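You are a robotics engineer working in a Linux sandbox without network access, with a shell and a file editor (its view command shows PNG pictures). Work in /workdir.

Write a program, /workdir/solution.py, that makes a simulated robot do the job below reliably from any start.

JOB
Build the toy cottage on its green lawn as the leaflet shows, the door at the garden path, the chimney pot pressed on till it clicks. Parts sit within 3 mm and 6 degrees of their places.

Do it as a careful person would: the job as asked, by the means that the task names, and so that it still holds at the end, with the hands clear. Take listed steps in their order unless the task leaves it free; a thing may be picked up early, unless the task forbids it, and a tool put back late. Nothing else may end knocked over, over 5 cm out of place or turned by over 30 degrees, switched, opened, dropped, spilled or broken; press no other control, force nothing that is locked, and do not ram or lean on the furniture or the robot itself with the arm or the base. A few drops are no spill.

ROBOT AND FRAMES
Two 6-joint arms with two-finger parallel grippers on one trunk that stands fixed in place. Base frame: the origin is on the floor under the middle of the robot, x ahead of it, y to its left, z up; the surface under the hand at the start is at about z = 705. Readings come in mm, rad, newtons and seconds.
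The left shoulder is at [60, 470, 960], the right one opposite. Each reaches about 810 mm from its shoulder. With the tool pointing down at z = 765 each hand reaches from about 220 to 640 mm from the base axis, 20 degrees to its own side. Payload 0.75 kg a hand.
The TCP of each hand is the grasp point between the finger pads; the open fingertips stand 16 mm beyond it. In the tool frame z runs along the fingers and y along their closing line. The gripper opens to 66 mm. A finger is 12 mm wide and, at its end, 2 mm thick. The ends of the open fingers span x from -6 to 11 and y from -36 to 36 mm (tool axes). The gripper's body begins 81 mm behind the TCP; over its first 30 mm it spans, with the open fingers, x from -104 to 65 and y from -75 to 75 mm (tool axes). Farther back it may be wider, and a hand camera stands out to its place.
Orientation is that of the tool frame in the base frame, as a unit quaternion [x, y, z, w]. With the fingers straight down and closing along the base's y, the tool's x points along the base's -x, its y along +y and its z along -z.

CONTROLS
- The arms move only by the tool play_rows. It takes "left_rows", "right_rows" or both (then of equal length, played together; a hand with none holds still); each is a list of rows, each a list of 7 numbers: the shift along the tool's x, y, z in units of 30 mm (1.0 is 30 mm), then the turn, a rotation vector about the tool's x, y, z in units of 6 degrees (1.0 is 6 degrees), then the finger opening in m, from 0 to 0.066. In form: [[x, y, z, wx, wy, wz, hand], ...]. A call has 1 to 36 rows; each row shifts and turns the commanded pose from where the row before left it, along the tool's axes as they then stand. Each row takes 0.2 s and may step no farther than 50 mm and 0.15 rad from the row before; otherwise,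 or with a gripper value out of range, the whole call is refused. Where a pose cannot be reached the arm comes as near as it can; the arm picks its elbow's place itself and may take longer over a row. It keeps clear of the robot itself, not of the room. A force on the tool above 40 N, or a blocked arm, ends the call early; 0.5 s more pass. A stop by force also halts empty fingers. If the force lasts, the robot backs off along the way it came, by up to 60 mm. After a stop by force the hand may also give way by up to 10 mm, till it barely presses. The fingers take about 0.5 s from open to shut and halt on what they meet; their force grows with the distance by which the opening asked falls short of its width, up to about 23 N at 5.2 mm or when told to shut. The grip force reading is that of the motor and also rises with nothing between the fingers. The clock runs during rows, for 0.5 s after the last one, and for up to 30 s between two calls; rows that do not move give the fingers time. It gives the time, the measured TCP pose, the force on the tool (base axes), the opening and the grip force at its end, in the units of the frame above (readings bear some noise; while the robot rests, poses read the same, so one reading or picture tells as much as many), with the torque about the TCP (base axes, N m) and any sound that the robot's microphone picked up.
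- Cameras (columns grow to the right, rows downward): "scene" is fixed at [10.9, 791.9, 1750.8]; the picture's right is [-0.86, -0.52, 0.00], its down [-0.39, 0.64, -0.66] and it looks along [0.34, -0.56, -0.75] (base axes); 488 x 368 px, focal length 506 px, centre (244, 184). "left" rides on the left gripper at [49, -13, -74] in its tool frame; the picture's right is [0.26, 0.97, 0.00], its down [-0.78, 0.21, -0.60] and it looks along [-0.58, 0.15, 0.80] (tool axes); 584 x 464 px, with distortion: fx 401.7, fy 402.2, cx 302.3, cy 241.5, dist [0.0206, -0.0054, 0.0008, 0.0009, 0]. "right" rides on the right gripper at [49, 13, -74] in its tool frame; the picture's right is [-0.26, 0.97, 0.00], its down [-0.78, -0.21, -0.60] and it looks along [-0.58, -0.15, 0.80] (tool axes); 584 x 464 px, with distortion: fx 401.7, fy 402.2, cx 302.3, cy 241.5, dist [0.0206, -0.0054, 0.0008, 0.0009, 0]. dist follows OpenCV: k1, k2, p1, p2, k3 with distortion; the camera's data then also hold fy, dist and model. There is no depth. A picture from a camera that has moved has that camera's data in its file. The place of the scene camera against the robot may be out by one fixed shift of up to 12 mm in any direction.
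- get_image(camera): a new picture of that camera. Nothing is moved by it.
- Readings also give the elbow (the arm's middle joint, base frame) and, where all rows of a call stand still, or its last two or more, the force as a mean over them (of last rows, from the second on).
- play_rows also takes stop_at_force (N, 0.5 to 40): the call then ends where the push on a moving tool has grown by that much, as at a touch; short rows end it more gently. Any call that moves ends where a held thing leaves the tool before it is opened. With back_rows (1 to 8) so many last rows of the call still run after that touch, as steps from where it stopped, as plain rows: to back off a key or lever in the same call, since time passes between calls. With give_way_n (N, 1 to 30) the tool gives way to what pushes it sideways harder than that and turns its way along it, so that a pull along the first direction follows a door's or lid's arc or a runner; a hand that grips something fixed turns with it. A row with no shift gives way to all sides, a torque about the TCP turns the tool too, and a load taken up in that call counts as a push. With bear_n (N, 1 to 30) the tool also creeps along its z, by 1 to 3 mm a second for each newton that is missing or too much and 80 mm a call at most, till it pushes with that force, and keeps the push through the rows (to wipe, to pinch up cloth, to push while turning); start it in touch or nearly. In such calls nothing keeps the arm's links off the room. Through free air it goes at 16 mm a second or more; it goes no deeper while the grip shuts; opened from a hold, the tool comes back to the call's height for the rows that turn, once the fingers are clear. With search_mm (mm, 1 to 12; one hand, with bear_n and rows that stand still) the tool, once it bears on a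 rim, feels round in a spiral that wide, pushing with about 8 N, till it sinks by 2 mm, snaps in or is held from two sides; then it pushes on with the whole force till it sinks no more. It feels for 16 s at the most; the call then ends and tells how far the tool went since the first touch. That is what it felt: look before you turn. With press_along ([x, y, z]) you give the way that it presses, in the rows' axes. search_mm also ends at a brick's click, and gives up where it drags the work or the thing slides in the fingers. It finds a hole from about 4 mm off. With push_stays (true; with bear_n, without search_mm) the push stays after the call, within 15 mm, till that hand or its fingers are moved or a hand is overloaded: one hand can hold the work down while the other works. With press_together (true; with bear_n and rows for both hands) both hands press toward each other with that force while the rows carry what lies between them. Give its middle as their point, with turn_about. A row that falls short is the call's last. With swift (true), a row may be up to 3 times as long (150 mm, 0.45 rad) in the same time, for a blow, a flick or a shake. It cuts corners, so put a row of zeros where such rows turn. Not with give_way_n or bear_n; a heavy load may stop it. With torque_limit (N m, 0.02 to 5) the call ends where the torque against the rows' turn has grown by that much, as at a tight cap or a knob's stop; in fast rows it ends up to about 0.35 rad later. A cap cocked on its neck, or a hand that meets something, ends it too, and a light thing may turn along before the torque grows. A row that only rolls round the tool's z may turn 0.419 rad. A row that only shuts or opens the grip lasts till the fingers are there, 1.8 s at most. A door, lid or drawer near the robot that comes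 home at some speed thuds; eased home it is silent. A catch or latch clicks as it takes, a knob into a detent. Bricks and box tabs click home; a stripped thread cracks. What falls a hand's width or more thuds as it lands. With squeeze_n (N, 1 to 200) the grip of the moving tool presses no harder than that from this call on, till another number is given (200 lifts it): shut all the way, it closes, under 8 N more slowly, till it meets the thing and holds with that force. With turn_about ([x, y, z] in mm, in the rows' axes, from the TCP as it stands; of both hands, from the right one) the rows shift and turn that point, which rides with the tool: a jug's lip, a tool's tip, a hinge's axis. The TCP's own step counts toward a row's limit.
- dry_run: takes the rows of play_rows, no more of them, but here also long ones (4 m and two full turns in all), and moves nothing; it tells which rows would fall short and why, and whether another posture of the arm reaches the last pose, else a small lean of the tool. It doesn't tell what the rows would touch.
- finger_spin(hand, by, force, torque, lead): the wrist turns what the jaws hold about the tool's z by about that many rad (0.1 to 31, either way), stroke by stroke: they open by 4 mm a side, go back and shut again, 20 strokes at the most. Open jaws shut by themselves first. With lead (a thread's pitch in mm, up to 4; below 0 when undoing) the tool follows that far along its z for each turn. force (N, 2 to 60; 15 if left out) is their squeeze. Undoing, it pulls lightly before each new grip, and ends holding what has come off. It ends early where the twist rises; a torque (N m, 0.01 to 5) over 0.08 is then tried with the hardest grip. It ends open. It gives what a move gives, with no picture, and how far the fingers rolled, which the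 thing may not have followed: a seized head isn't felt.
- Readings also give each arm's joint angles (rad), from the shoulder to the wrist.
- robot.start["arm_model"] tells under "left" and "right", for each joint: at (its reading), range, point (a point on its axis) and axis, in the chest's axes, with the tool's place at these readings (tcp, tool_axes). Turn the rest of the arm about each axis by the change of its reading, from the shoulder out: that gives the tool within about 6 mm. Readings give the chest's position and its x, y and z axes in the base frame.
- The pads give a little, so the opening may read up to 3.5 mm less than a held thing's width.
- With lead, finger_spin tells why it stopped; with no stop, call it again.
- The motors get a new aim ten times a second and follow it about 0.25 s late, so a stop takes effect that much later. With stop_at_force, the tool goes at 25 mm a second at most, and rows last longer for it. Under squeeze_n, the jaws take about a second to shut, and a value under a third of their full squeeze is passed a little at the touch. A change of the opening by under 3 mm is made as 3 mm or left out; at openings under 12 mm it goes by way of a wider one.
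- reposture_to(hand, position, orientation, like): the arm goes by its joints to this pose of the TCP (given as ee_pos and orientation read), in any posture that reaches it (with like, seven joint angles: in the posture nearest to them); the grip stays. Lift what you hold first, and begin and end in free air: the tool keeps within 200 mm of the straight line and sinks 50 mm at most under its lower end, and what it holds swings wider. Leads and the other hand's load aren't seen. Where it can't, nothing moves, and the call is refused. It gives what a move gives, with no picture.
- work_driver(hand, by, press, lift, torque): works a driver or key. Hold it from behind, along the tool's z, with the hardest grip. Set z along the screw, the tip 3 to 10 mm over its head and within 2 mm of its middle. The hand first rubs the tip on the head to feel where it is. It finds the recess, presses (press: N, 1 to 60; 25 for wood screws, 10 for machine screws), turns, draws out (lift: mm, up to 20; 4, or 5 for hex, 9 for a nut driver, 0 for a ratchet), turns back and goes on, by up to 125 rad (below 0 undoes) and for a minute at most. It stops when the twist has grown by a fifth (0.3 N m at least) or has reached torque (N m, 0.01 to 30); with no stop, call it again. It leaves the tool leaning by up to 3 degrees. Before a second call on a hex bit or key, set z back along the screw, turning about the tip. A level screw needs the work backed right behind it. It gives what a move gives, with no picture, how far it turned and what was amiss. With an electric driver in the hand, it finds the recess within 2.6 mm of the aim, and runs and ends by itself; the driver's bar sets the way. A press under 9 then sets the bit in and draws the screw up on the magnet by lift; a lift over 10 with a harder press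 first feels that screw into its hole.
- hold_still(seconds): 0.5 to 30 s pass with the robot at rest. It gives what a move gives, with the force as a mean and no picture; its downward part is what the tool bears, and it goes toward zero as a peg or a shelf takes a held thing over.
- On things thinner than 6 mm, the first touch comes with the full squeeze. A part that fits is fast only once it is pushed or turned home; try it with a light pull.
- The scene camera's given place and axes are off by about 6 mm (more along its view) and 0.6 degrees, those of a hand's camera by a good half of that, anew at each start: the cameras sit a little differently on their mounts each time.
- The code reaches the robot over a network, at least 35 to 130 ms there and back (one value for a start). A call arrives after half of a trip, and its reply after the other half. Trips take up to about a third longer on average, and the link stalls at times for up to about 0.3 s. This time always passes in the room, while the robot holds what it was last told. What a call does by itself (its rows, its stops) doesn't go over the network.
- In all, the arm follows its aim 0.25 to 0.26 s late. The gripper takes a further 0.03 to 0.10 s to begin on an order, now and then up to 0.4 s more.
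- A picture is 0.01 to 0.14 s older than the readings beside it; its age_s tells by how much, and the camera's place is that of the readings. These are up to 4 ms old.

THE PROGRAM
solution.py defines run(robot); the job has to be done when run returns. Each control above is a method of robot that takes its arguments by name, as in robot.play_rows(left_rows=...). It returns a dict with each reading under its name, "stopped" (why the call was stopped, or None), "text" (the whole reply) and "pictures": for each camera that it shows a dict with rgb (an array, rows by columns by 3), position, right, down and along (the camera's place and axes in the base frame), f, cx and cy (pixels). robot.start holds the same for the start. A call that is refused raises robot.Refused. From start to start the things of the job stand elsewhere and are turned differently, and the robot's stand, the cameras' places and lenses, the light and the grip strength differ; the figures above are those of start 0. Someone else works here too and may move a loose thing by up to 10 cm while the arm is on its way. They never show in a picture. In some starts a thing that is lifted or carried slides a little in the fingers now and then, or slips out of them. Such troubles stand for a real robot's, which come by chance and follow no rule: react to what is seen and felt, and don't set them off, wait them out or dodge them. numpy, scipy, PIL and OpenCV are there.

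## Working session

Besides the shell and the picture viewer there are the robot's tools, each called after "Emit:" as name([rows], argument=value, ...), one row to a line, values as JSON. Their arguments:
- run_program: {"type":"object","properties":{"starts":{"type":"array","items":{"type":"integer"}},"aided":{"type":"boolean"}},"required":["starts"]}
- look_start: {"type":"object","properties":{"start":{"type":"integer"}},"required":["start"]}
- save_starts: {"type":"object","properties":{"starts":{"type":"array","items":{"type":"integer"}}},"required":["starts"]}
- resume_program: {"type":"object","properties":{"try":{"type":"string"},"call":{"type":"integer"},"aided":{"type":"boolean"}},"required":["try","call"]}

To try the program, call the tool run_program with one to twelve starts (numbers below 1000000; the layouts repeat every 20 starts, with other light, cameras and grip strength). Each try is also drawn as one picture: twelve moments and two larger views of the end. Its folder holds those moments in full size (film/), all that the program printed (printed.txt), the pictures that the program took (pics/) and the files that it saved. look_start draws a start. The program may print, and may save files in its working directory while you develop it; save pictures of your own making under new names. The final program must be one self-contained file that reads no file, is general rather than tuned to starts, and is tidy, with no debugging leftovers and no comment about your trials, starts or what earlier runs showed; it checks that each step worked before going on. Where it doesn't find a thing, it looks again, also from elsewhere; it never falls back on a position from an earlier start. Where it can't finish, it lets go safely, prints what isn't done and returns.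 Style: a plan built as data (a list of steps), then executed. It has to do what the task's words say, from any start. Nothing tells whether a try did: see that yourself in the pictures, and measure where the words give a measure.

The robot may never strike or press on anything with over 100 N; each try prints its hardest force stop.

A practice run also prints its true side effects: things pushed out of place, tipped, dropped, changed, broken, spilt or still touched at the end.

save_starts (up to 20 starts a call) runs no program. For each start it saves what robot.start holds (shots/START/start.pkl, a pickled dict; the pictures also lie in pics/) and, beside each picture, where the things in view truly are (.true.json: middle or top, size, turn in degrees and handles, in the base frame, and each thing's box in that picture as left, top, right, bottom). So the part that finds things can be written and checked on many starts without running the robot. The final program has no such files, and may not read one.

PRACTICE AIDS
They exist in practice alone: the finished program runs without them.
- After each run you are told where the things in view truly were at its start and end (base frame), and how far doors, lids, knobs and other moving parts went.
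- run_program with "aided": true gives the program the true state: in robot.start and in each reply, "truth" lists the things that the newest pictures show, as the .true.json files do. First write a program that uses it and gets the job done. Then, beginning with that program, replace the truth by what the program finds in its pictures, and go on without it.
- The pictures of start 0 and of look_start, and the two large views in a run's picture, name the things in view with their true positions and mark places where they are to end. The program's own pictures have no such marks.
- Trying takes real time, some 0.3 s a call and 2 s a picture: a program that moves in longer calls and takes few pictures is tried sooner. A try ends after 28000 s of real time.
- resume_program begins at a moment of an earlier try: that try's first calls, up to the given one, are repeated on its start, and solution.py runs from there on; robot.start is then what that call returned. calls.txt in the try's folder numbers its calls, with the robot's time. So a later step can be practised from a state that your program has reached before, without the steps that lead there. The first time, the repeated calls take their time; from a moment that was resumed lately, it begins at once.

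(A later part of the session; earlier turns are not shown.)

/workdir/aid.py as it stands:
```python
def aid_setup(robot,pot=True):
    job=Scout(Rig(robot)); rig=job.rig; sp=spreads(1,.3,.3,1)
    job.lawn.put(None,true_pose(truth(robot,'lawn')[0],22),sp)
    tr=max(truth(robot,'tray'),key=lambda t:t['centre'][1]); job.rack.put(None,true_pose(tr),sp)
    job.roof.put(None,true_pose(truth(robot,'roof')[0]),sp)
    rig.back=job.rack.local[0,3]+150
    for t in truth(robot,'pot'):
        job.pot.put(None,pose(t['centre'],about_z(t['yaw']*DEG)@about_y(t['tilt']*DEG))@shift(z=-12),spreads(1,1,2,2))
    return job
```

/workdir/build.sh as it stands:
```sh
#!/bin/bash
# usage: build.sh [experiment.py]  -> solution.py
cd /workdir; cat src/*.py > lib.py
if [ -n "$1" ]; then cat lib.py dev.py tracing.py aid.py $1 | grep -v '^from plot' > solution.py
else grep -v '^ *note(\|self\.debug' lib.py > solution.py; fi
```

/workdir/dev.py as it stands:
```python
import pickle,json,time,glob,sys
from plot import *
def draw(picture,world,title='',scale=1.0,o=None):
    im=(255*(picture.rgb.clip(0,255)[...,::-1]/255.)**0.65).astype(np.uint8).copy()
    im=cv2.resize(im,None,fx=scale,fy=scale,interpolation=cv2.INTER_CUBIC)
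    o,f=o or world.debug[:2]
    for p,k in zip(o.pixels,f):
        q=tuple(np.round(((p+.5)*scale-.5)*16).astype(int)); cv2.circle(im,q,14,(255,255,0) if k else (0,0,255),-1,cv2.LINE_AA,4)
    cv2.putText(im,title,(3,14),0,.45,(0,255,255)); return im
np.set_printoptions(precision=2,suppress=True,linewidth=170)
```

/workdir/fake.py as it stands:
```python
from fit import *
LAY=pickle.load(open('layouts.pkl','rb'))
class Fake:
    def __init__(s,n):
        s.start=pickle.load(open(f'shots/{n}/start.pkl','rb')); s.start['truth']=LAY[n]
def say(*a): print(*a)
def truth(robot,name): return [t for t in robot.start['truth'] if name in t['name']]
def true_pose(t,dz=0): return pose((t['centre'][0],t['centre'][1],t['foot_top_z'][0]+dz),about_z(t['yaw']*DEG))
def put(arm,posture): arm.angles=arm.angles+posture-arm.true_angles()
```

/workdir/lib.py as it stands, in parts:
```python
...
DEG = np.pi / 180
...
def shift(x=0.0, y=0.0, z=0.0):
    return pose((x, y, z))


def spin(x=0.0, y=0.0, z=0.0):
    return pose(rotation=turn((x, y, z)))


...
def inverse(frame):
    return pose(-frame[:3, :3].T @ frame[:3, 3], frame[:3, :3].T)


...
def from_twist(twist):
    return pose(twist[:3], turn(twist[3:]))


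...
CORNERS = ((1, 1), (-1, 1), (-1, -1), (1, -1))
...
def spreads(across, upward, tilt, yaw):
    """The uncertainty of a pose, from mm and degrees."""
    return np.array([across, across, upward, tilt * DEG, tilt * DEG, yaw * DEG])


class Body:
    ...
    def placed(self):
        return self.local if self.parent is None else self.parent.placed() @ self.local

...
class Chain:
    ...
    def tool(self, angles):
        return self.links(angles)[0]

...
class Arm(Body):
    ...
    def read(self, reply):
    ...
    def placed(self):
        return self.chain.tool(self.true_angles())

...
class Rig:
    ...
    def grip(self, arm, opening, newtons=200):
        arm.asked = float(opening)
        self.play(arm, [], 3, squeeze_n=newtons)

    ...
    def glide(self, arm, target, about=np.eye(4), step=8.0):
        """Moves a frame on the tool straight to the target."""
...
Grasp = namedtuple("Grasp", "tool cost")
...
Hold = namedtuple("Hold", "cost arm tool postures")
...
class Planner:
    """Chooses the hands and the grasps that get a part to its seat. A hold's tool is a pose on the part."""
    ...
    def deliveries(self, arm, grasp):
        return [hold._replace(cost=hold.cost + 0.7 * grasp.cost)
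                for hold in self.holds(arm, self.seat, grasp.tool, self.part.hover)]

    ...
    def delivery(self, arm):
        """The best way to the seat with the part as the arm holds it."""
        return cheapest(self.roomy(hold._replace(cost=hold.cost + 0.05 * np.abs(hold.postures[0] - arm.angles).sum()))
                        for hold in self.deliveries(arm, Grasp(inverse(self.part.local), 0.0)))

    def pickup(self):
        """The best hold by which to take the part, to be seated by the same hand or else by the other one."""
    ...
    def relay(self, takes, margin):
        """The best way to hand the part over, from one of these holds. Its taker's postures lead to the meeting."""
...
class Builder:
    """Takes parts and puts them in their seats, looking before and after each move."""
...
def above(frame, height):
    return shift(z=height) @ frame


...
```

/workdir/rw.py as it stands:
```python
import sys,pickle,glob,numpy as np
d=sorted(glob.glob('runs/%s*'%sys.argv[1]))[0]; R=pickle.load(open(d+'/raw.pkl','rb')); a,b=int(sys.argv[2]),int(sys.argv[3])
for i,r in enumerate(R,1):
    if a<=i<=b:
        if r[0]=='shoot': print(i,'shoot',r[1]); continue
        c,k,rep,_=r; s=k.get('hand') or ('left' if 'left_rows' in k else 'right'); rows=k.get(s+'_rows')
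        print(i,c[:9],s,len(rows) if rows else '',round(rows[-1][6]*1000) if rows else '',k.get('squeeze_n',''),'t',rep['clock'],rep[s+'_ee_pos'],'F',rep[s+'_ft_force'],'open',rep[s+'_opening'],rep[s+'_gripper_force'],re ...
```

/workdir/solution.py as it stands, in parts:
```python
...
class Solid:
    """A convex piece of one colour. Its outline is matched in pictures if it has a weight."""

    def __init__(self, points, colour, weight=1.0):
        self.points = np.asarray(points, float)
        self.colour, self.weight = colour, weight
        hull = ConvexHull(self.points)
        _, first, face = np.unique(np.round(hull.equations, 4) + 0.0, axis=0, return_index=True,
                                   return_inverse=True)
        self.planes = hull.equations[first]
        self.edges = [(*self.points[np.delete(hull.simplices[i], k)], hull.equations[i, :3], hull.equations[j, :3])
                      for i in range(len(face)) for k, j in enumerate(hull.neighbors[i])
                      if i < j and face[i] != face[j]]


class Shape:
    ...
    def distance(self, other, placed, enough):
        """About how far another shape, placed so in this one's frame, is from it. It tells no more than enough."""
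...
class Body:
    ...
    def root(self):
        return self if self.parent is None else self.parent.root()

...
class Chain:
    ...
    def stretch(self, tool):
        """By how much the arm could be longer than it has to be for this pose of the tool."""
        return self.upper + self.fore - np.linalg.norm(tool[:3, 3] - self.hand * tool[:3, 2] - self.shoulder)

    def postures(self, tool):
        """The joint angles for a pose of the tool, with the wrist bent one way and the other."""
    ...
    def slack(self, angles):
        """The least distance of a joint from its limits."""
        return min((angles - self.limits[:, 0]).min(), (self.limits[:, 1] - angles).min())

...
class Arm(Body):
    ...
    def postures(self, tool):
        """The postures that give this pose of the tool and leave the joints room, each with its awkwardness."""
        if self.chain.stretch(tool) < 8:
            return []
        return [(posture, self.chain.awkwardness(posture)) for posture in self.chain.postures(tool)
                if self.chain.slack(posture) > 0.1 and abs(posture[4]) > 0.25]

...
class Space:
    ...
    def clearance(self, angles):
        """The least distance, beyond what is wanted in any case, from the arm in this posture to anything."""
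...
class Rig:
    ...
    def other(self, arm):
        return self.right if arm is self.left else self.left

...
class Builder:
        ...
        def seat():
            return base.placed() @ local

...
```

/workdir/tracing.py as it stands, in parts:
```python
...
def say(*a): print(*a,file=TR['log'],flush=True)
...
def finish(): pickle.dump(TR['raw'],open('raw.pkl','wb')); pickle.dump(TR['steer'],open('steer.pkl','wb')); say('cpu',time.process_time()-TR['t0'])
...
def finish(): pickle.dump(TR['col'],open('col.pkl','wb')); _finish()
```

```bash
cd /workdir && cat > ex16.py <<'E'
_close=Builder.close_on
SEEN=[]
def close_on(self,part,hold,backed):
    _close(self,part,hold,backed)
    if part not in SEEN:
        SEEN.append(part); n=len(SEEN); h={2:10,3:32,6:8,7:20,10:35}.get(n)
        if h:
            arm=hold.arm; rig=self.rig; part.origin=part.placed()
            rig.glide(arm,above(arm.placed(),h)); rig.grip(arm,part.width+10); say('DROP',part.name,h)
            rig.glide(arm,above(arm.placed(),35)); rig.grip(arm,0)
Builder.close_on=close_on
_run=run
def run(robot):
  try: _run(robot)
  except Exception:
    import traceback; say(traceback.format_exc()); print('CRASH')
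  finally: finish()
E
./build.sh ex16.py && python3 -c "import solution"; rm -f trace.txt
```

```text
(no output)
```

Emit:
run_program(starts=[113,115,116], aided=true)

```text
start 113: the program ran to its end; ended at 678 s after 621 calls; force stops 0; side effects: none; picture: runs/034_start113/film.png
truly, at the start (base frame, mm): cottage lawn middle [444.0, -18.0, 716.0], turned 2.0 degrees; grooved corner post middle [360.0, 148.0, 760.0], turned -91.0 degrees; grooved corner post middle [412.0, 147.0, 760.0], turned -91.0 degrees; grooved corner post middle [464.0, 146.0, 760.0], turned -91.0 degrees; grooved corner post middle [516.0, 145.0, 760.0], turned -91.0 degrees; cottage blue window panel middle [468.0, 286.0, 748.0], turned -91.0 degrees; cottage short side panel middle [360.0, 288.0, 748.0], turned -91.0 degrees; cottage short side panel middle [522.0, 285.0, 748.0], turned -91.0 degrees; cottage yellow door panel middle [414.0, 287.0, 748.0], turned -91.0 degrees; cottage roof middle [384.0, -239.0, 752.0], turned 104.0 degrees; chimney pot middle [378.0, -483.0, 714.0], turned 116.0 degrees; wooden play tray middle [440.0, 242.0, 716.0], turned -91.0 degrees; wooden play tray middle [424.0, -279.0, 712.0], turned -91.0 degrees
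truly, at the end (base frame, mm): cottage lawn middle [444.0, -18.0, 716.0], turned 2.0 degrees; grooved corner post middle [388.0, 20.0, 761.0], turned -88.0 degrees; grooved corner post middle [499.0, 23.0, 761.0], turned -88.0 degrees; cottage blue window panel middle [444.0, 22.0, 764.0], turned -178.0 degrees; cottage roof middle [445.0, -18.0, 843.0], turned -178.0 degrees; chimney pot middle [445.0, -18.0, 888.0], turned -137.0 degrees; wooden play tray middle [424.0, -279.0, 712.0], turned -91.0 degrees; wooden play tray middle [440.0, 242.0, 716.0], turned -91.0 degrees; middle birch drawer middle [431.0, -428.0, 591.0], slid to 0.0 (shut 0.0, open 304.0); green hexagon block middle [658.0, -449.0, 724.0], turned -39.0 degrees; blue cylinder block middle [658.0, -343.0, 724.0], turned -73.0 degrees; yellow triangle block middle [685.0, -393.0, 724.0], turned -56.0 degrees
truly, parts that move: middle birch drawer slides from 0 (shut) to 304 (open) mm: 0 at the start, 0 to 0 on the way, 0 at the end; left birch drawer slides from 0 (shut) to 304 (open) mm: 0 at the start, 0 to 0 on the way, 0 at the end
post: the post is not held as it has to be
post: the post is not held as it has to be
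white panel: the white panel is not held as it has to be
white panel: the white panel is not held as it has to be
yellow panel: the yellow panel is not held as it has to be
pot: the pot is not held as it has to be
The cottage is built.

start 115: the program ran to its end; ended at 640 s after 566 calls; force stops 0; side effects: none; picture: runs/034_start115/film.png
truly, at the start (base frame, mm): cottage lawn middle [443.0, 81.0, 716.0], turned -89.0 degrees; grooved corner post middle [363.0, 262.0, 760.0], turned -91.0 degrees; grooved corner post middle [415.0, 261.0, 760.0], turned -91.0 degrees; grooved corner post middle [467.0, 260.0, 760.0], turned -91.0 degrees; grooved corner post middle [519.0, 259.0, 760.0], turned -91.0 degrees; cottage blue window panel middle [471.0, 400.0, 748.0], turned -91.0 degrees; cottage short side panel middle [363.0, 402.0, 748.0], turned -91.0 degrees; cottage short side panel middle [525.0, 399.0, 748.0], turned -91.0 degrees; cottage yellow door panel middle [417.0, 401.0, 748.0], turned -91.0 degrees; cottage roof middle [470.0, -282.0, 752.0], turned 179.0 degrees; chimney pot middle [379.0, -387.0, 714.0], turned 142.0 degrees; wooden play tray middle [443.0, 356.0, 716.0], turned -91.0 degrees; wooden play tray middle [435.0, -200.0, 712.0], turned -90.0 degrees; left birch drawer middle [431.0, 94.0, 591.0], slid to 0.0 (shut 0.0, open 304.0); leaflet middle [729.0, 239.0, 838.0], turned -82.0 degrees; blue stacking ring middle [635.0, -120.0, 714.0], turned -90.0 degrees
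truly, at the end (base frame, mm): cottage lawn middle [443.0, 81.0, 716.0], turned -89.0 degrees; cottage roof middle [442.0, 81.0, 843.0], turned 91.0 degrees; chimney pot middle [442.0, 81.0, 888.0], turned -119.0 degrees; wooden play tray middle [442.0, 356.0, 716.0], turned -91.0 degrees; wooden play tray middle [435.0, -200.0, 712.0], turned -90.0 degrees; glockenspiel mallet middle [562.0, -520.0, 713.0], turned -90.0 degrees; green hexagon block middle [658.0, -349.0, 724.0], turned -39.0 degrees; middle birch drawer middle [431.0, -328.0, 591.0], slid to 0.0 (shut 0.0, open 304.0); toy glockenspiel middle [650.0, -520.0, 718.0], turned -90.0 degrees
truly, parts that move: left birch drawer slides from 0 (shut) to 304 (open) mm: 0 at the start, 0 to 0 on the way, 0 at the end; top grey drawer slides from 0 (shut) to 296 (open) mm: 0 at the start, 0 to 0 on the way, 0 at the end; middle birch drawer slides from 0 (shut) to 304 (open) mm: 0 at the start, 0 to 0 on the way, 0 at the end
post: the post is not held as it has to be
post: the post is not held as it has to be
white panel: the white panel is not held as it has to be
white panel: the white panel is not held as it has to be
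pot: the pot is not held as it has to be
The cottage is built.

start 116: the program ran to its end; ended at 669 s after 611 calls; force stops 0; side effects: none; picture: runs/034_start116/film.png
truly, at the start (base frame, mm): cottage lawn middle [422.0, 45.0, 716.0], turned -179.0 degrees; grooved corner post middle [290.0, 251.0, 760.0], turned -100.0 degrees; grooved corner post middle [341.0, 242.0, 760.0], turned -100.0 degrees; grooved corner post middle [392.0, 232.0, 760.0], turned -100.0 degrees; grooved corner post middle [443.0, 223.0, 760.0], turned -100.0 degrees; cottage blue window panel middle [418.0, 370.0, 748.0], turned -100.0 degrees; cottage short side panel middle [312.0, 389.0, 748.0], turned -100.0 degrees; cottage short side panel middle [472.0, 360.0, 748.0], turned -100.0 degrees; cottage yellow door panel middle [365.0, 379.0, 748.0], turned -100.0 degrees; cottage roof middle [362.0, -209.0, 752.0], turned -33.0 degrees; wooden play tray middle [384.0, 330.0, 716.0], turned -100.0 degrees; wooden play tray middle [385.0, -250.0, 712.0], turned -90.0 degrees; leaflet middle [701.0, 201.0, 838.0], turned -99.0 degrees; left birch drawer middle [381.0, 44.0, 591.0], slid to 0.0 (shut 0.0, open 304.0); blue stacking ring middle [585.0, -170.0, 714.0], turned -90.0 degrees; top grey drawer middle [374.0, 486.0, 567.0], slid to 0.0 (shut 0.0, open 296.0)
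truly, at the end (base frame, mm): cottage lawn middle [422.0, 45.0, 716.0], turned -179.0 degrees; grooved corner post middle [475.0, 87.0, 761.0], turned -89.0 degrees; grooved corner post middle [365.0, 84.0, 761.0], turned -89.0 degrees; cottage yellow door panel middle [420.0, 86.0, 764.0], turned -178.0 degrees; cottage roof middle [422.0, 47.0, 843.0], turned -179.0 degrees; chimney pot middle [292.0, -467.0, 717.0], turned -102.0 degrees; wooden play tray middle [381.0, 331.0, 716.0], turned -101.0 degrees; wooden play tray middle [385.0, -250.0, 712.0], turned -90.0 degrees; green hexagon block middle [608.0, -399.0, 724.0], turned -39.0 degrees; glockenspiel mallet middle [512.0, -570.0, 713.0], turned -90.0 degrees; blue cylinder block middle [608.0, -293.0, 724.0], turned -73.0 degrees; yellow triangle block middle [635.0, -343.0, 724.0], turned -56.0 degrees; middle birch drawer middle [381.0, -378.0, 591.0], slid to 0.0 (shut 0.0, open 304.0); toy glockenspiel middle [600.0, -570.0, 718.0], turned -90.0 degrees; red cube block middle [630.0, -240.0, 721.0], turned -90.0 degrees; blue stacking ring middle [585.0, -170.0, 714.0], turned -90.0 degrees
truly, parts that move: left birch drawer slides from 0 (shut) to 304 (open) mm: 0 at the start, 0 to 0 on the way, 0 at the end; top grey drawer slides from 0 (shut) to 296 (open) mm: 0 at the start, 0 to 0 on the way, 0 at the end; middle birch drawer slides from 0 (shut) to 304 (open) mm: 0 at the start, 0 to 0 on the way, 0 at the end
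post: the post is not held as it has to be
post: the post is not held as it has to be
white panel: the white panel is not held as it has to be
white panel: the white panel is not held as it has to be
roof: the roof is caught
roof: the roof is caught
roof: the roof is caught
pot: the pot is not held as it has to be
pot: no hand reaches both the pot and its place
pot: no hand reaches both the pot and its place
pot: no hand reaches both the pot and its place
pot: no hand reaches both the pot and its place
pot: no hand reaches both the pot and its place
pot: no hand reaches both the pot and its place
Gave up: no hand reaches both the pot and its place.
Not done: set the pot on the chimney; press the pot on till it clicks; check the cottage
```

```bash
cd /workdir; sed -n '/===== slide in the door/,/===== set the roof/p' runs/034_start113/trace.txt | sed 's/ panel / /g' | cut -c1-150 | head -24; echo; sed -n '/===== set the roof/,$p' runs/034_start116/trace.txt | grep -v '^  match\|^feel' | cut -c1-130 | head -70
```

```text
===== slide in the door at the path
pickup left 3.1 [  10.57   -0.     76.59 -169.14    0.     61.56]
  match d198 call 420 left yellow 0.94/50 finger 1.00/77 finger 1.00/72
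  match d199 call 422 left yellow 0.94/71 finger 1.00/77 finger 1.00/72
gripped 3.8 [ 0.34  0.09  0.5   0.02 -0.23 -0.14]
  match d200 call 429 left yellow 0.64/74 finger 1.00/53 finger 0.89/26
  match d201 call 429 left yellow 0.65/74
TROUBLE the yellow is not held as it has to be
  REFUSED reposture_to it found no way there; nothing moved left [414. 319. 909.] [ 0.32  0.58  0.    1.36  0.17  1.8  -2.95]
  match d202 call 438 left finger 1.00/69 finger 0.96/68
  match d203 call 438 left yellow 1.00/48 finger 1.00/69 finger 0.96/68
   spot yellow 0.54 [400. 330. 746.] [ 0. -0.  1.] 0 1.00/48
  match d204 call 440 left finger 1.00/69 finger 1.00/68
  match d205 call 440 left yellow 1.00/94 finger 1.00/69 finger 1.00/68
   spot yellow 0.56 [398. 329. 748.] [ 0. -0.  1.] 0 1.00/94
pickup left 3.3 [  17.      0.     71.19   -0.   -140.     -0.  ]
  match d206 call 443 left yellow 0.93/86 finger 1.00/77 finger 0.96/72
  match d207 call 445 left yellow 1.00/88 finger 1.00/77 finger 0.85/72
gripped 3.8 [ 0.61 -0.11 -0.19  0.04 -0.27 -0.01]
  match d208 call 452 left yellow 0.80/93 finger 0.68/55 finger 0.96/26
put left 2.2 [ -17.24    0.03   71.2  -169.14    0.07  -61.01]
vantage [-0.34  0.57  1.49 -0.69  1.21  1.67]
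  match d209 call 458 left lawn 0.99/79 post 0.91/22 post 0.76/41 white 1.00/43 yellow 0.82/92 blue 0.96/21 roof 1.00/15 finger 0.65/59 finger 1.00/26
  match d210 call 459 right lawn 0.93/158 post 0.98/41 post 0.72/52 post 0.93/14 post 0.91/22 white 1.00/6 yellow 0.90/103 white 1.00/3 finger 0.72/70

===== set the roof on
pickup right 1.1 [  -0.     -7.9    73.43 -114.04 -114.04  -24.24]
gripped 27.5 [-0.26 -0.53  0.39  0.23 -0.01  0.08]
put right 0.3 [  -0.1     8.41   72.35  114.14 -114.1    24.56]
  REFUSED reposture_to it found no way there; nothing moved right [417.  27. 977.] [0.86 0.75 0.   0.75 0.27 1.33 2.36]
vantage [ 0.49  0.25  2.03  0.88  0.73 -1.46]
align 0 [0.15 3.81 2.7  0.65 0.3  0.24]
align 1 [0.57 1.72 0.96 0.18 0.09 0.09]
ease [ 0.5   3.62  5.61  0.85 -0.02 -0.13] [ 6.8  9.  12. ]
TROUBLE the roof is caught
put right 0.1 [  -0.12    8.5    72.58  114.02 -113.95   24.5 ]
vantage [ 0.48  0.25  2.03  0.88  0.73 -1.46]
align 0 [0.2  3.64 3.06 0.53 0.3  0.1 ]
align 1 [1.15 2.43 0.37 0.87 0.03 0.11]
align 2 [0.48 0.78 1.66 0.01 0.3  0.04]
ease [ 0.77  3.71  5.12  0.95 -0.13 -0.3 ] [11.8 12.3 15.7]
TROUBLE the roof is caught
put right 0.0 [  -0.1     8.73   72.06  112.75 -112.62   26.11]
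vantage [ 0.48  0.25  2.03  0.88  0.73 -1.46]
align 0 [0.44 2.64 3.05 0.6  0.19 0.11]
align 1 [0.92 0.48 1.63 0.   0.06 0.06]
ease [ 0.14  2.03  5.04  0.38  0.15 -0.01] [-13.8 -16.3   5.3]
TROUBLE the roof is caught
put right 0.1 [  -0.12    8.67   71.7   112.8  -112.72   26.21]
vantage [ 0.48  0.25  2.03  0.88  0.73 -1.46]
align 0 [0.65 2.66 2.15 1.04 0.43 0.13]
align 1 [0.47 0.44 1.24 0.14 0.2  0.11]
ease [ 1.46  2.37  3.16  0.36 -0.14 -0.11] [-0.2 -2.1  8.7]
ease [ 1.47 -0.64  1.37  0.32  0.03 -0.08] [-10.4 -14.5   6.5]
entered [ 0.92 -1.79  0.94 -0.98  0.01  0.12]
SEATED roof True [ 0.99  0.23  1.28  0.15 -0.12  0.79] [0.25 0.42 0.26 0.16 0.13 0.23]
===== find the chimney pot
   spot pot 0.67 [ 292. -447.  718.] [-0.06  1.    0.05] 93 0.94/15
   spot pot 0.67 [ 292. -447.  717.] [ 0.07 -1.    0.05] -85 0.93/15
   spot pot 0.54 [ 295. -448.  719.] [0. 0. 1.] -11 0.60/13
   spot pot 0.53 [ 290. -444.  720.] [-0.  0. -1.] 178 0.40/19
   spot pot 0.72 [ 291. -447.  716.] [-0.04  1.    0.04] 92 0.93/44
   spot pot 0.72 [ 291. -447.  717.] [ 0.1  -0.99  0.04] -84 0.75/45
   spot pot 0.63 [ 291. -450.  718.] [-0.01  0.01 -1.  ] 178 0.29/31
   spot pot 0.59 [ 293. -445.  718.] [ 0. -0.  1.] -5 0.31/38
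===== set the pot on the chimney
pickup right 0.7 [-11.63   0.    13.86 155.88  -0.    90.  ]
gripped 16.9 [ 0.14  1.54 -0.5  -0.01  0.28  0.17]
DROP pot 35
TROUBLE the pot is not held as it has to be
   spot pot 0.67 [ 294. -466.  720.] [-0.    0.01 -1.  ] 176 1.00/16
   spot pot 0.67 [ 294. -465.  720.] [-0. -0.  1.] -1 1.00/11
   spot pot 0.50 [ 292. -467.  718.] [-0.95 -0.31  0.05] -162 0.49/16
   spot pot 0.50 [ 297. -465.  717.] [0.95 0.32 0.05] 18 0.53/17
   spot pot 0.50 [ 294. -464.  717.] [ 0.26 -0.96  0.05] -74 0.50/16
   spot pot 0.50 [ 294. -463.  717.] [-0.25  0.97  0.05] 104 0.50/17
   spot pot 0.74 [ 296. -467.  719.] [ 0. -0.  1.] -4 1.00/38
   spot pot 0.67 [ 295. -467.  731.] [-0.01 -0.   -1.  ] 168 1.00/46
   spot pot 0.54 [ 293. -469.  718.] [-0.44 -0.89  0.05] -116 0.30/44
   spot pot 0.54 [ 296. -464.  718.] [0.46 0.89 0.06] 62 0.30/44
   spot pot 0.52 [ 294. -465.  718.] [-0.26  0.96  0.06] 105 0.30/44
   spot pot 0.52 [ 295. -470.  718.] [ 0.29 -0.96  0.05] -73 0.30/44
TROUBLE no hand reaches both the pot and its place
TROUBLE no hand reaches both the pot and its place
TROUBLE no hand reaches both the pot and its place
TROUBLE no hand reaches both the pot and its place
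TROUBLE no hand reaches both the pot and its place
TROUBLE no hand reaches both the pot and its place
GAVE UP no hand reaches both the pot and its place
cpu 45.187877352
```

```bash
cd /workdir && python3 rw.py 034_start113 425 431 | cut -c1-150; sed -n '/===== set the roof/,/TROUBLE/p' runs/034_start116/trace.txt | grep '^feel\|^ease'; n=$(sed -n '/===== set the roof/,/TROUBLE/p' runs/034_start116/trace.txt | grep '^  match' | tail -1 | sed 's/.*call \([0-9]*\).*/\1/'); python3 rw.py 034_start116 $((n+1)) $((n+9)) | cut -c1-120; for f in runs/029*/trace.txt runs/03[0134]*/trace.txt; do awk -v f=$(basename $(dirname $f)) '/^=====/{s=substr($0,7,16)} /^feel/{n++; next} /REFUSED|^  call/{next} {if(n){print f,s,n,($1=="TROUBLE"?"FAIL":"ok"); n=0}}' $f; done | awk '{k=$2" "$3" "$4; r[k]=r[k]" "$(NF-1)($NF=="FAIL"?"X":"")} END{for(k in r) print k":"r[k]}'
```

```text
425 play_rows left 3 17  t 460.0 [410.7, 268.2, 783.9] F [-1.8, 3.0, 4.7] open 18.0 0.0  
426 play_rows left 2 17  t 460.9 [411.3, 268.1, 783.7] F [-9.4, 9.1, 3.7] open 18.0 0.2  
427 play_rows left 3 0 200 t 462.3 [412.0, 267.9, 783.9] F [-4.0, 2.3, 4.9] open 3.8 30.2  
428 play_rows left 9 0  t 464.7 [411.6, 269.1, 834.1] F [-0.5, 0.2, -9.4] open 3.8 29.6  
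429 shoot left
430 play_rows left 3 0 200 t 466.1 [412.0, 269.0, 834.3] F [-0.6, 0.1, -8.2] open 3.8 29.9  
431 reposture left    t 469.1 [407.6, 302.9, 866.6] F [-11.7, 7.8, 0.3] open 3.8 30.3  
ease [ 0.5   3.62  5.61  0.85 -0.02 -0.13] [ 6.8  9.  12. ]
feel [ 0.41  2.85  5.56  0.69 -0.01 -0.08] [-4.5 -2.5  8.8]
feel [ 0.48  2.77  5.45  0.64 -0.07 -0.06] [-3.  -5.7  9. ]
feel [ 0.66  2.26  5.41  0.68 -0.24 -0.2 ] [12.2 15.2 16.1]
feel [ 1.15  3.27  5.71  0.57 -0.22  0.05] [-17.4 -15.9   7.2]
feel [ 0.39  2.43  5.29  0.51 -0.19  0.  ] [11.3 14.3 17.2]
feel [ 0.51  2.31  5.24  0.54 -0.23  0.05] [ 1.5  3.6 14.1]
feel [ 0.38  2.43  5.24  0.54 -0.24  0.06] [ 1.6  2.9 13.2]
feel [ 0.55  1.79  5.13  0.58 -0.27  0.03] [11.9 16.3 18.3]
475 play_rows right 3 0  t 529.0 [418.4, 38.4, 878.6] F [-6.9, -8.1, 2.4] open 27.5 29.2  
476 play_rows right 2 0  t 529.9 [418.4, 39.5, 878.6] F [-13.3, -18.0, -1.0] open 27.5 29.0  
477 play_rows right 2 0  t 530.9 [418.9, 40.3, 878.4] F [2.6, 3.3, 5.9] open 27.5 28.7  
478 play_rows right 2 0  t 531.9 [419.0, 41.0, 877.9] F [6.1, 7.4, 10.0] open 27.5 29.2  
479 play_rows right 2 0  t 532.9 [419.2, 41.1, 877.8] F [6.8, 9.0, 12.0] open 27.5 29.1  
480 play_rows right 2 0  t 533.8 [419.2, 40.5, 877.8] F [-4.5, -2.5, 8.8] open 27.5 28.7  
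481 play_rows right 2 0  t 534.8 [419.2, 40.5, 877.7] F [-3.0, -5.7, 9.0] open 27.5 28.8  
482 play_rows right 2 0  t 535.8 [419.4, 40.0, 877.7] F [12.2, 15.2, 16.1] open 27.5 28.6  
483 play_rows right 2 0  t 536.8 [420.1, 40.8, 878.1] F [-17.4, -15.9, 7.2] open 27.5 28.8  
set the roof: 8X 8X 8X 1
set the pot: 2 3
stand post 1: 1 1
```

```bash
cd /workdir && cat t22.py; grep -h '^put\|^pickup\|^=====' runs/028_start53/trace.txt runs/028_start33/trace.txt | grep -A2 door | cut -c1-100
```

```text
from fake import *
exec(open('aid.py').read())
def tilt(T): return np.degrees(np.arccos(-T[2,2]))
for n in map(int,sys.argv[1:]):
    job=aid_setup(Fake(n)); t0=time.time(); out=[]
    L=job.lawn; S=job.rig.left.chain.shoulder
    seats=sorted([shift(55*x,40*y,-16) for x,y in CORNERS],key=lambda s:-np.linalg.norm((L.placed()@s)[:3,3]-S))
    steps=[(p,L,s) for p,s in zip(job.posts,seats)]+[(job.panels[2],L,shift(0,40,0)),(job.panels[0],L,shift(55,0,0)@spin(z=np.pi/2)),(job.panels[3],L,shift(-55,0,0)@spin(z=np.pi/2)),(job.panels[1],L,shift(0,-40,0)),(job.roof,L,shift(z=75)),(job.pot,job.roof,shift(z=73.3))]
    for p,b,s in steps:
        try:
            pl=Planner(job.rig,p,b.placed()@s); c=pl.pickup(); t='%s%3d/%.1f'%(c.arm.name[0],tilt(c.tool),c.cost)
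            p.put(c.arm,inverse(c.tool),np.zeros(6)); c.arm.held=p
            d=pl.delivery(c.arm)
            if not d or d.cost>2.5:
                r=pl.relay([Hold(0,c.arm,c.tool,None)],3); t+='>%d/%.1f(%s)'%(tilt(r.taker.tool),r.cost,d and '%.1f'%d.cost) if r else '>none(%s)'%(d and '%.1f'%d.cost)
            c.arm.held=None
            out.append(t)
        except Trouble: out.append('  --    ')
        p.put(b,s,np.zeros(6))
    print('%2d'%n,' '.join(out),'%.1fs'%(time.time()-t0),flush=True)
===== slide in the door at the path
pickup left 3.1 [  10.57   -0.     76.59 -169.14    0.     61.56]
put left 1.5 [-10.33  -0.03  77.16  -0.17 139.91  -0.22]
--
===== slide in the door at the path
pickup left 3.1 [  10.57   -0.     76.59 -169.14    0.     61.56]
put left 1.6 [ -9.25  -0.09  76.34  -0.28 140.35  -0.02]
```

```bash
cd /workdir && cat > t70.py <<'E'
from fake import *
exec(open('aid.py').read())
# how often a slightly different grip / lawn belief leaves no delivery or relay
rng=np.random.default_rng(0)
for n in map(int,sys.argv[1:]):
    job=aid_setup(Fake(n)); t0=time.time(); out=[]
    L=job.lawn; S=job.rig.left.chain.shoulder
    seats=sorted([shift(55*x,40*y,-16) for x,y in CORNERS],key=lambda s:-np.linalg.norm((L.placed()@s)[:3,3]-S))
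    steps=[(p,L,s) for p,s in zip(job.posts,seats)]+[(job.panels[2],L,shift(0,40,0)),(job.panels[0],L,shift(55,0,0)@spin(z=np.pi/2)),(job.panels[3],L,shift(-55,0,0)@spin(z=np.pi/2)),(job.panels[1],L,shift(0,-40,0)),(job.roof,L,shift(z=75)),(job.pot,job.roof,shift(z=73.3))]
    for p,b,s in steps:
        try:
            c=Planner(job.rig,p,b.placed()@s).pickup(); c.arm.held=p; bad=0; why=''
            for k in range(12):
                p.put(c.arm,inverse(c.tool@from_twist(rng.normal(size=6)*np.array([1.2,.1,1.2,.3*DEG,1*DEG,.3*DEG]))),np.zeros(6))
                pl=Planner(job.rig,p,b.placed()@s@from_twist(rng.normal(size=6)*spreads(2,.5,.3,.7)*(1,1,1,1,1,1))@inverse(s)@s if False else b.placed()@s)
                if not pl.delivery(c.arm) and not pl.relay([Hold(0,c.arm,inverse(p.local),None)],3):
                    bad+=1; why='reach' if not pl.deliveries(c.arm,Grasp(inverse(p.local),0)) else 'room'
            c.arm.held=None
            out.append('%s%.1f'%(c.arm.name[0],c.cost)+('!%d%s'%(bad,why) if bad else ''))
        except Trouble: out.append('--')
        p.put(b,s,np.zeros(6))
    print('%2d'%n,' '.join(out),'%.0fs'%(time.time()-t0),flush=True)
E
./build.sh ex11.py; nproc; (for g in "0 1 2 3 4" "5 6 7 8 9" "10 11 12 13 14" "15 16 17 18 19"; do OMP_NUM_THREADS=1 python3 t70.py $g & done; wait) | sort -n
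```

```text
2
 0 l2.3 l0.7 l0.4 l0.0 l1.8 l1.8 l0.2 l0.4 r0.3 r0.6 5s
 1 l0.2 l0.1 l0.1 l0.1 l0.2 l0.3 l0.1 l0.2 r0.7 r1.1 5s
 2 l0.6 l0.2 l0.1 l0.1 l0.2 l0.5 l0.1 l0.2 r1.0 r1.3 6s
 3 l0.2 l0.1 l0.1 l0.0 l0.1 l0.2 l0.1 l0.1 r1.2 r0.8 6s
 4 l0.7 l0.6 l0.1 l0.1 l0.3 l0.2 l2.6 l0.3 r0.1 r0.6 11s
 5 l0.4 l0.2 l0.1 l0.1 l0.2 l0.3 l0.2 l0.3 r0.3 r0.7 5s
 6 l0.6 l0.5 l0.1 l0.1 l0.3 l2.5 l0.1 l0.3 r1.1 r0.5 10s
 7 l0.2 l0.1 l0.1 l0.0 l0.1 l0.2 l0.1 l0.2 l2.1 r0.6 5s
 8 l0.9 l0.3 l0.1 l0.0 l0.2 l1.5 l0.1 l0.4 r2.7 r0.5 5s
 9 l3.3 l1.7 l0.8 l0.2 l2.1 l2.6 l0.9 l0.8 r1.3 r0.8 11s
10 l0.2 l0.1 l0.1 l0.1 l0.2 l0.2 l0.1 l0.1 r3.3 r0.5 5s
11 r1.0 l0.4 l0.1 l0.1 l0.5 l2.5 l0.2 l0.3 r0.2 r0.5 15s
12 l1.1 l0.3 l0.3 l0.0 l0.2 l0.2 l0.6 l1.6 r0.9 r0.8 5s
13 r1.4 l0.7 l0.5 l0.1 l0.3 l1.9 l0.3 l2.6 r0.3 -- 9s
14 l0.7 l0.6 l0.1 l0.1 l0.3 l2.6 l0.1 l0.3 r0.2 r0.5 6s
15 l0.6 l0.2 l0.1 l0.1 l0.2 l0.4 l0.1 l0.2 r2.0 r1.3 5s
16 l0.7 l0.2 l0.2 l0.1 l0.4 l0.2 l0.4 l0.2 r1.1 r1.6 6s
17 l1.7 l0.7 l0.5 l0.1 l0.6 l1.3 l0.3 l2.7 r0.9 r0.5 10s
18 l0.2 l0.2 l0.1 l0.1 l0.2 l0.2 l0.2 l0.2 r0.3 r0.2 6s
19 l0.6 l0.2 l0.1 l0.1 l0.3 l0.6 l0.1 l0.2 r0.6 -- 4s
```

```bash
cd /workdir && ls runs/034_start113/pics | head -8; ls runs/034_start113/pics | wc -l; cat runs/034_start113/pics/000_left.json | head -c 600; echo; cat fake.py; grep -n 'def distance' -A16 src/a_geometry.py | head -60; ls replay* 2>/dev/null
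```

```text
000_left.json
000_left.png
000_right.json
000_right.png
000_scene.json
000_scene.png
002_left.json
002_left.png
350
{"position": [268.7, 142.6, 1117.1], "right": [-0.2524, 0.9676, 0.0072], "down": [0.7802, 0.1991, 0.593], "along": [0.5723, 0.1554, -0.8052], "f": 401.7, "cx": 302.3, "cy": 241.5, "fy": 402.2, "dist": [0.0206, -0.0054, 0.0008, 0.0009, 0], "model": "radial", "age_s": 0.026}
from fit import *
LAY=pickle.load(open('layouts.pkl','rb'))
class Fake:
    def __init__(s,n):
        s.start=pickle.load(open(f'shots/{n}/start.pkl','rb')); s.start['truth']=LAY[n]
def say(*a): print(*a)
def truth(robot,name): return [t for t in robot.start['truth'] if name in t['name']]
def true_pose(t,dz=0): return pose((t['centre'][0],t['centre'][1],t['foot_top_z'][0]+dz),about_z(t['yaw']*DEG))
def put(arm,posture): arm.angles=arm.angles+posture-arm.true_angles()
143:    def distances(self, points):
144-        """About how far each point lies outside the shape."""
145-        return np.maximum.reduceat(self.planes[:, :3] @ points.T + self.planes[:, 3:], self.starts).min(0)
146-
147:    def distance(self, other, placed, enough):
148-        """About how far another shape, placed so in this one's frame, is from it. It tells no more than enough."""
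149-        least = enough
150-        if np.linalg.norm(apply(placed, other.middle) - self.middle) < self.radius + other.radius + enough:
151-            for one, beads in ((self, apply(placed, other.beads)), (other, apply(inverse(placed), self.beads))):
152-                beads = beads[((beads > one.low - enough) & (beads < one.high + enough)).all(1)]
153-                least = min(least, one.distances(beads).min()) if len(beads) else least
154-        return least
155-
156-    def cast(self, origin, rays):
157-        """How far each unit ray goes before it meets the shape, and the colour that it meets."""
158-        far, colour = np.full(len(rays), np.inf), np.zeros(len(rays), int)
159-        to_middle = self.middle - origin
160-        near = np.flatnonzero(to_middle @ to_middle - np.maximum(rays @ to_middle, 0) ** 2 < self.radius ** 2)
161-        if len(near):
162-            slope = self.planes[:, :3] @ rays[near].T + 1e-12
163-            reach = -(self.planes[:, :3] @ origin + self.planes[:, 3])[:, None] / slope
```

Emit:
save_starts(starts=[113])

```text
shots/113: start.pkl, pics/000_scene.true.json, pics/000_right.true.json, pics/000_left.true.json
```

```bash
cd /workdir && cat > replay.py <<'E'
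"""Replays a recorded try through the program that made it (open loop), to look at its state."""
import pickle,glob,json,sys,os,numpy as np
from PIL import Image
class Stop(BaseException): pass
class Replay:
    class Refused(Exception): pass
    def __init__(s,run):
        s.d=os.path.abspath(sorted(glob.glob('/workdir/runs/%s*'%run))[0]); n=int(s.d.split('start')[-1])
        s.start=pickle.load(open(f'/workdir/shots/{n}/start.pkl','rb')); s.R=pickle.load(open(s.d+'/raw.pkl','rb')); s.i=0
        s.pics=sorted(p for p in glob.glob(s.d+'/pics/*.json') if '/000_' not in p and 'true' not in p); s.p=0
    def get_image(s,camera):
        r=s.R[s.i]; assert r[0]=='shoot' and r[1]==camera,(s.i,r[0]); s.i+=1
        f=s.pics[s.p]; s.p+=1; d=json.load(open(f)); d['rgb']=np.array(Image.open(f[:-4]+'png').convert('RGB')); return {'pictures':{camera:d}}
    def __getattr__(s,c):
        def f(**k):
            r=s.R[s.i]
            if c=='reposture_to' and (r[0]!=c or np.abs(np.subtract(k['position'],r[1]['position'])).max()>3): raise s.Refused('no')
            assert r[0]==c,(s.i,r[0],c); s.i+=1; return dict(r[2],text='')
        return f
def load(run):
    rb=Replay(run); os.makedirs('/tmp/rp',exist_ok=True); os.chdir('/tmp/rp'); G={}; exec(compile(open(rb.d+'/solution.py').read(),'solution','exec'),G); G['TR']['quiet']=1; return rb,G
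E
cat > t71.py <<'E'
from replay import *
rb,G=load('034_start113'); P=G['Planner']; _d=P.delivery
def delivery(self,arm):
    r=_d(self,arm)
    if r is None:
        hs=self.deliveries(arm,G['Grasp'](G['inverse'](self.part.local),0.0)); print('call',rb.i,self.part.name,len(hs),G['tw'](G['to_twist'](G['inverse'](self.part.local))))
        for h in hs:
            sp=G['Space'](self.rig,arm,[self.rig.other(arm),self.part],(4,17)); print(' cost %.2f'%h.cost,[round(sp.clearance(p),2) for p in h.postures])
            tool=arm.chain.tool(h.postures[2])
            for b in self.rig.world.bodies:
                if b.shape and b.root() not in self.rig.arms:
                    ds=[b.shape.distance(s,G['inverse'](b.placed())@tool@l,20)-sp_ for s,l,sp_ in sp.moving]
                    if min(ds)<4: print('   ',b.name,np.round(ds,1),G['tw'](G['to_twist'](b.local)))
        for tw in self.part.twins:
            for hgt in (0,self.part.hover):
                t=G['shift'](z=hgt)@self.seat@tw@G['inverse'](self.part.local); print(' stretch',round(arm.chain.stretch(t),1),[(round(arm.chain.slack(p),2),round(p[4],2)) for p in arm.chain.postures(t)])
        raise Stop
    return r
P.delivery=delivery
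try: G['run'](rb)
except Stop: pass
print(open('/tmp/rp/trace.txt').read()[-600:])
E
python3 t71.py 2>&1 | tail -32 | cut -c1-170
```

```text
post: the post is not held as it has to be
post: the post is not held as it has to be
white panel: the white panel is not held as it has to be
white panel: the white panel is not held as it has to be
call 429 yellow panel 0 [  9.5    0.09  75.56 168.92   0.36 -62.02]
 stretch -131.5 [(np.float64(-0.16), np.float64(2.02)), (np.float64(-0.19), np.float64(-2.02))]
 stretch -138.6 [(np.float64(-0.01), np.float64(2.14)), (np.float64(-0.31), np.float64(-2.14))]
 stretch 20.8 [(np.float64(0.1), np.float64(1.11)), (np.float64(0.1), np.float64(-1.11))]
 stretch 11.8 [(np.float64(0.22), np.float64(1.3)), (np.float64(0.22), np.float64(-1.3))]
hite panel 0.98/63 finger 1.00/77 finger 0.90/71
SEATED white panel True [ 0.22 -0.38  0.06 -0.16  0.46  0.1 ] [0.52 0.18 0.41 0.17 0.44 0.28]
===== slide in the door at the path
pickup left 3.1 [  10.57   -0.     76.59 -169.14    0.     61.56]
  match d198 call 420 left yellow panel 0.94/50 finger 1.00/77 finger 1.00/72
  match d199 call 422 left yellow panel 0.94/71 finger 1.00/77 finger 1.00/72
gripped 3.8 [ 0.35  0.09  0.48  0.02 -0.23 -0.14]
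  match d200 call 429 left yellow panel 0.64/74 finger 1.00/53 finger 0.89/26
  match d201 call 429 left yellow panel 0.64/74
cpu 54.993594603999995
```

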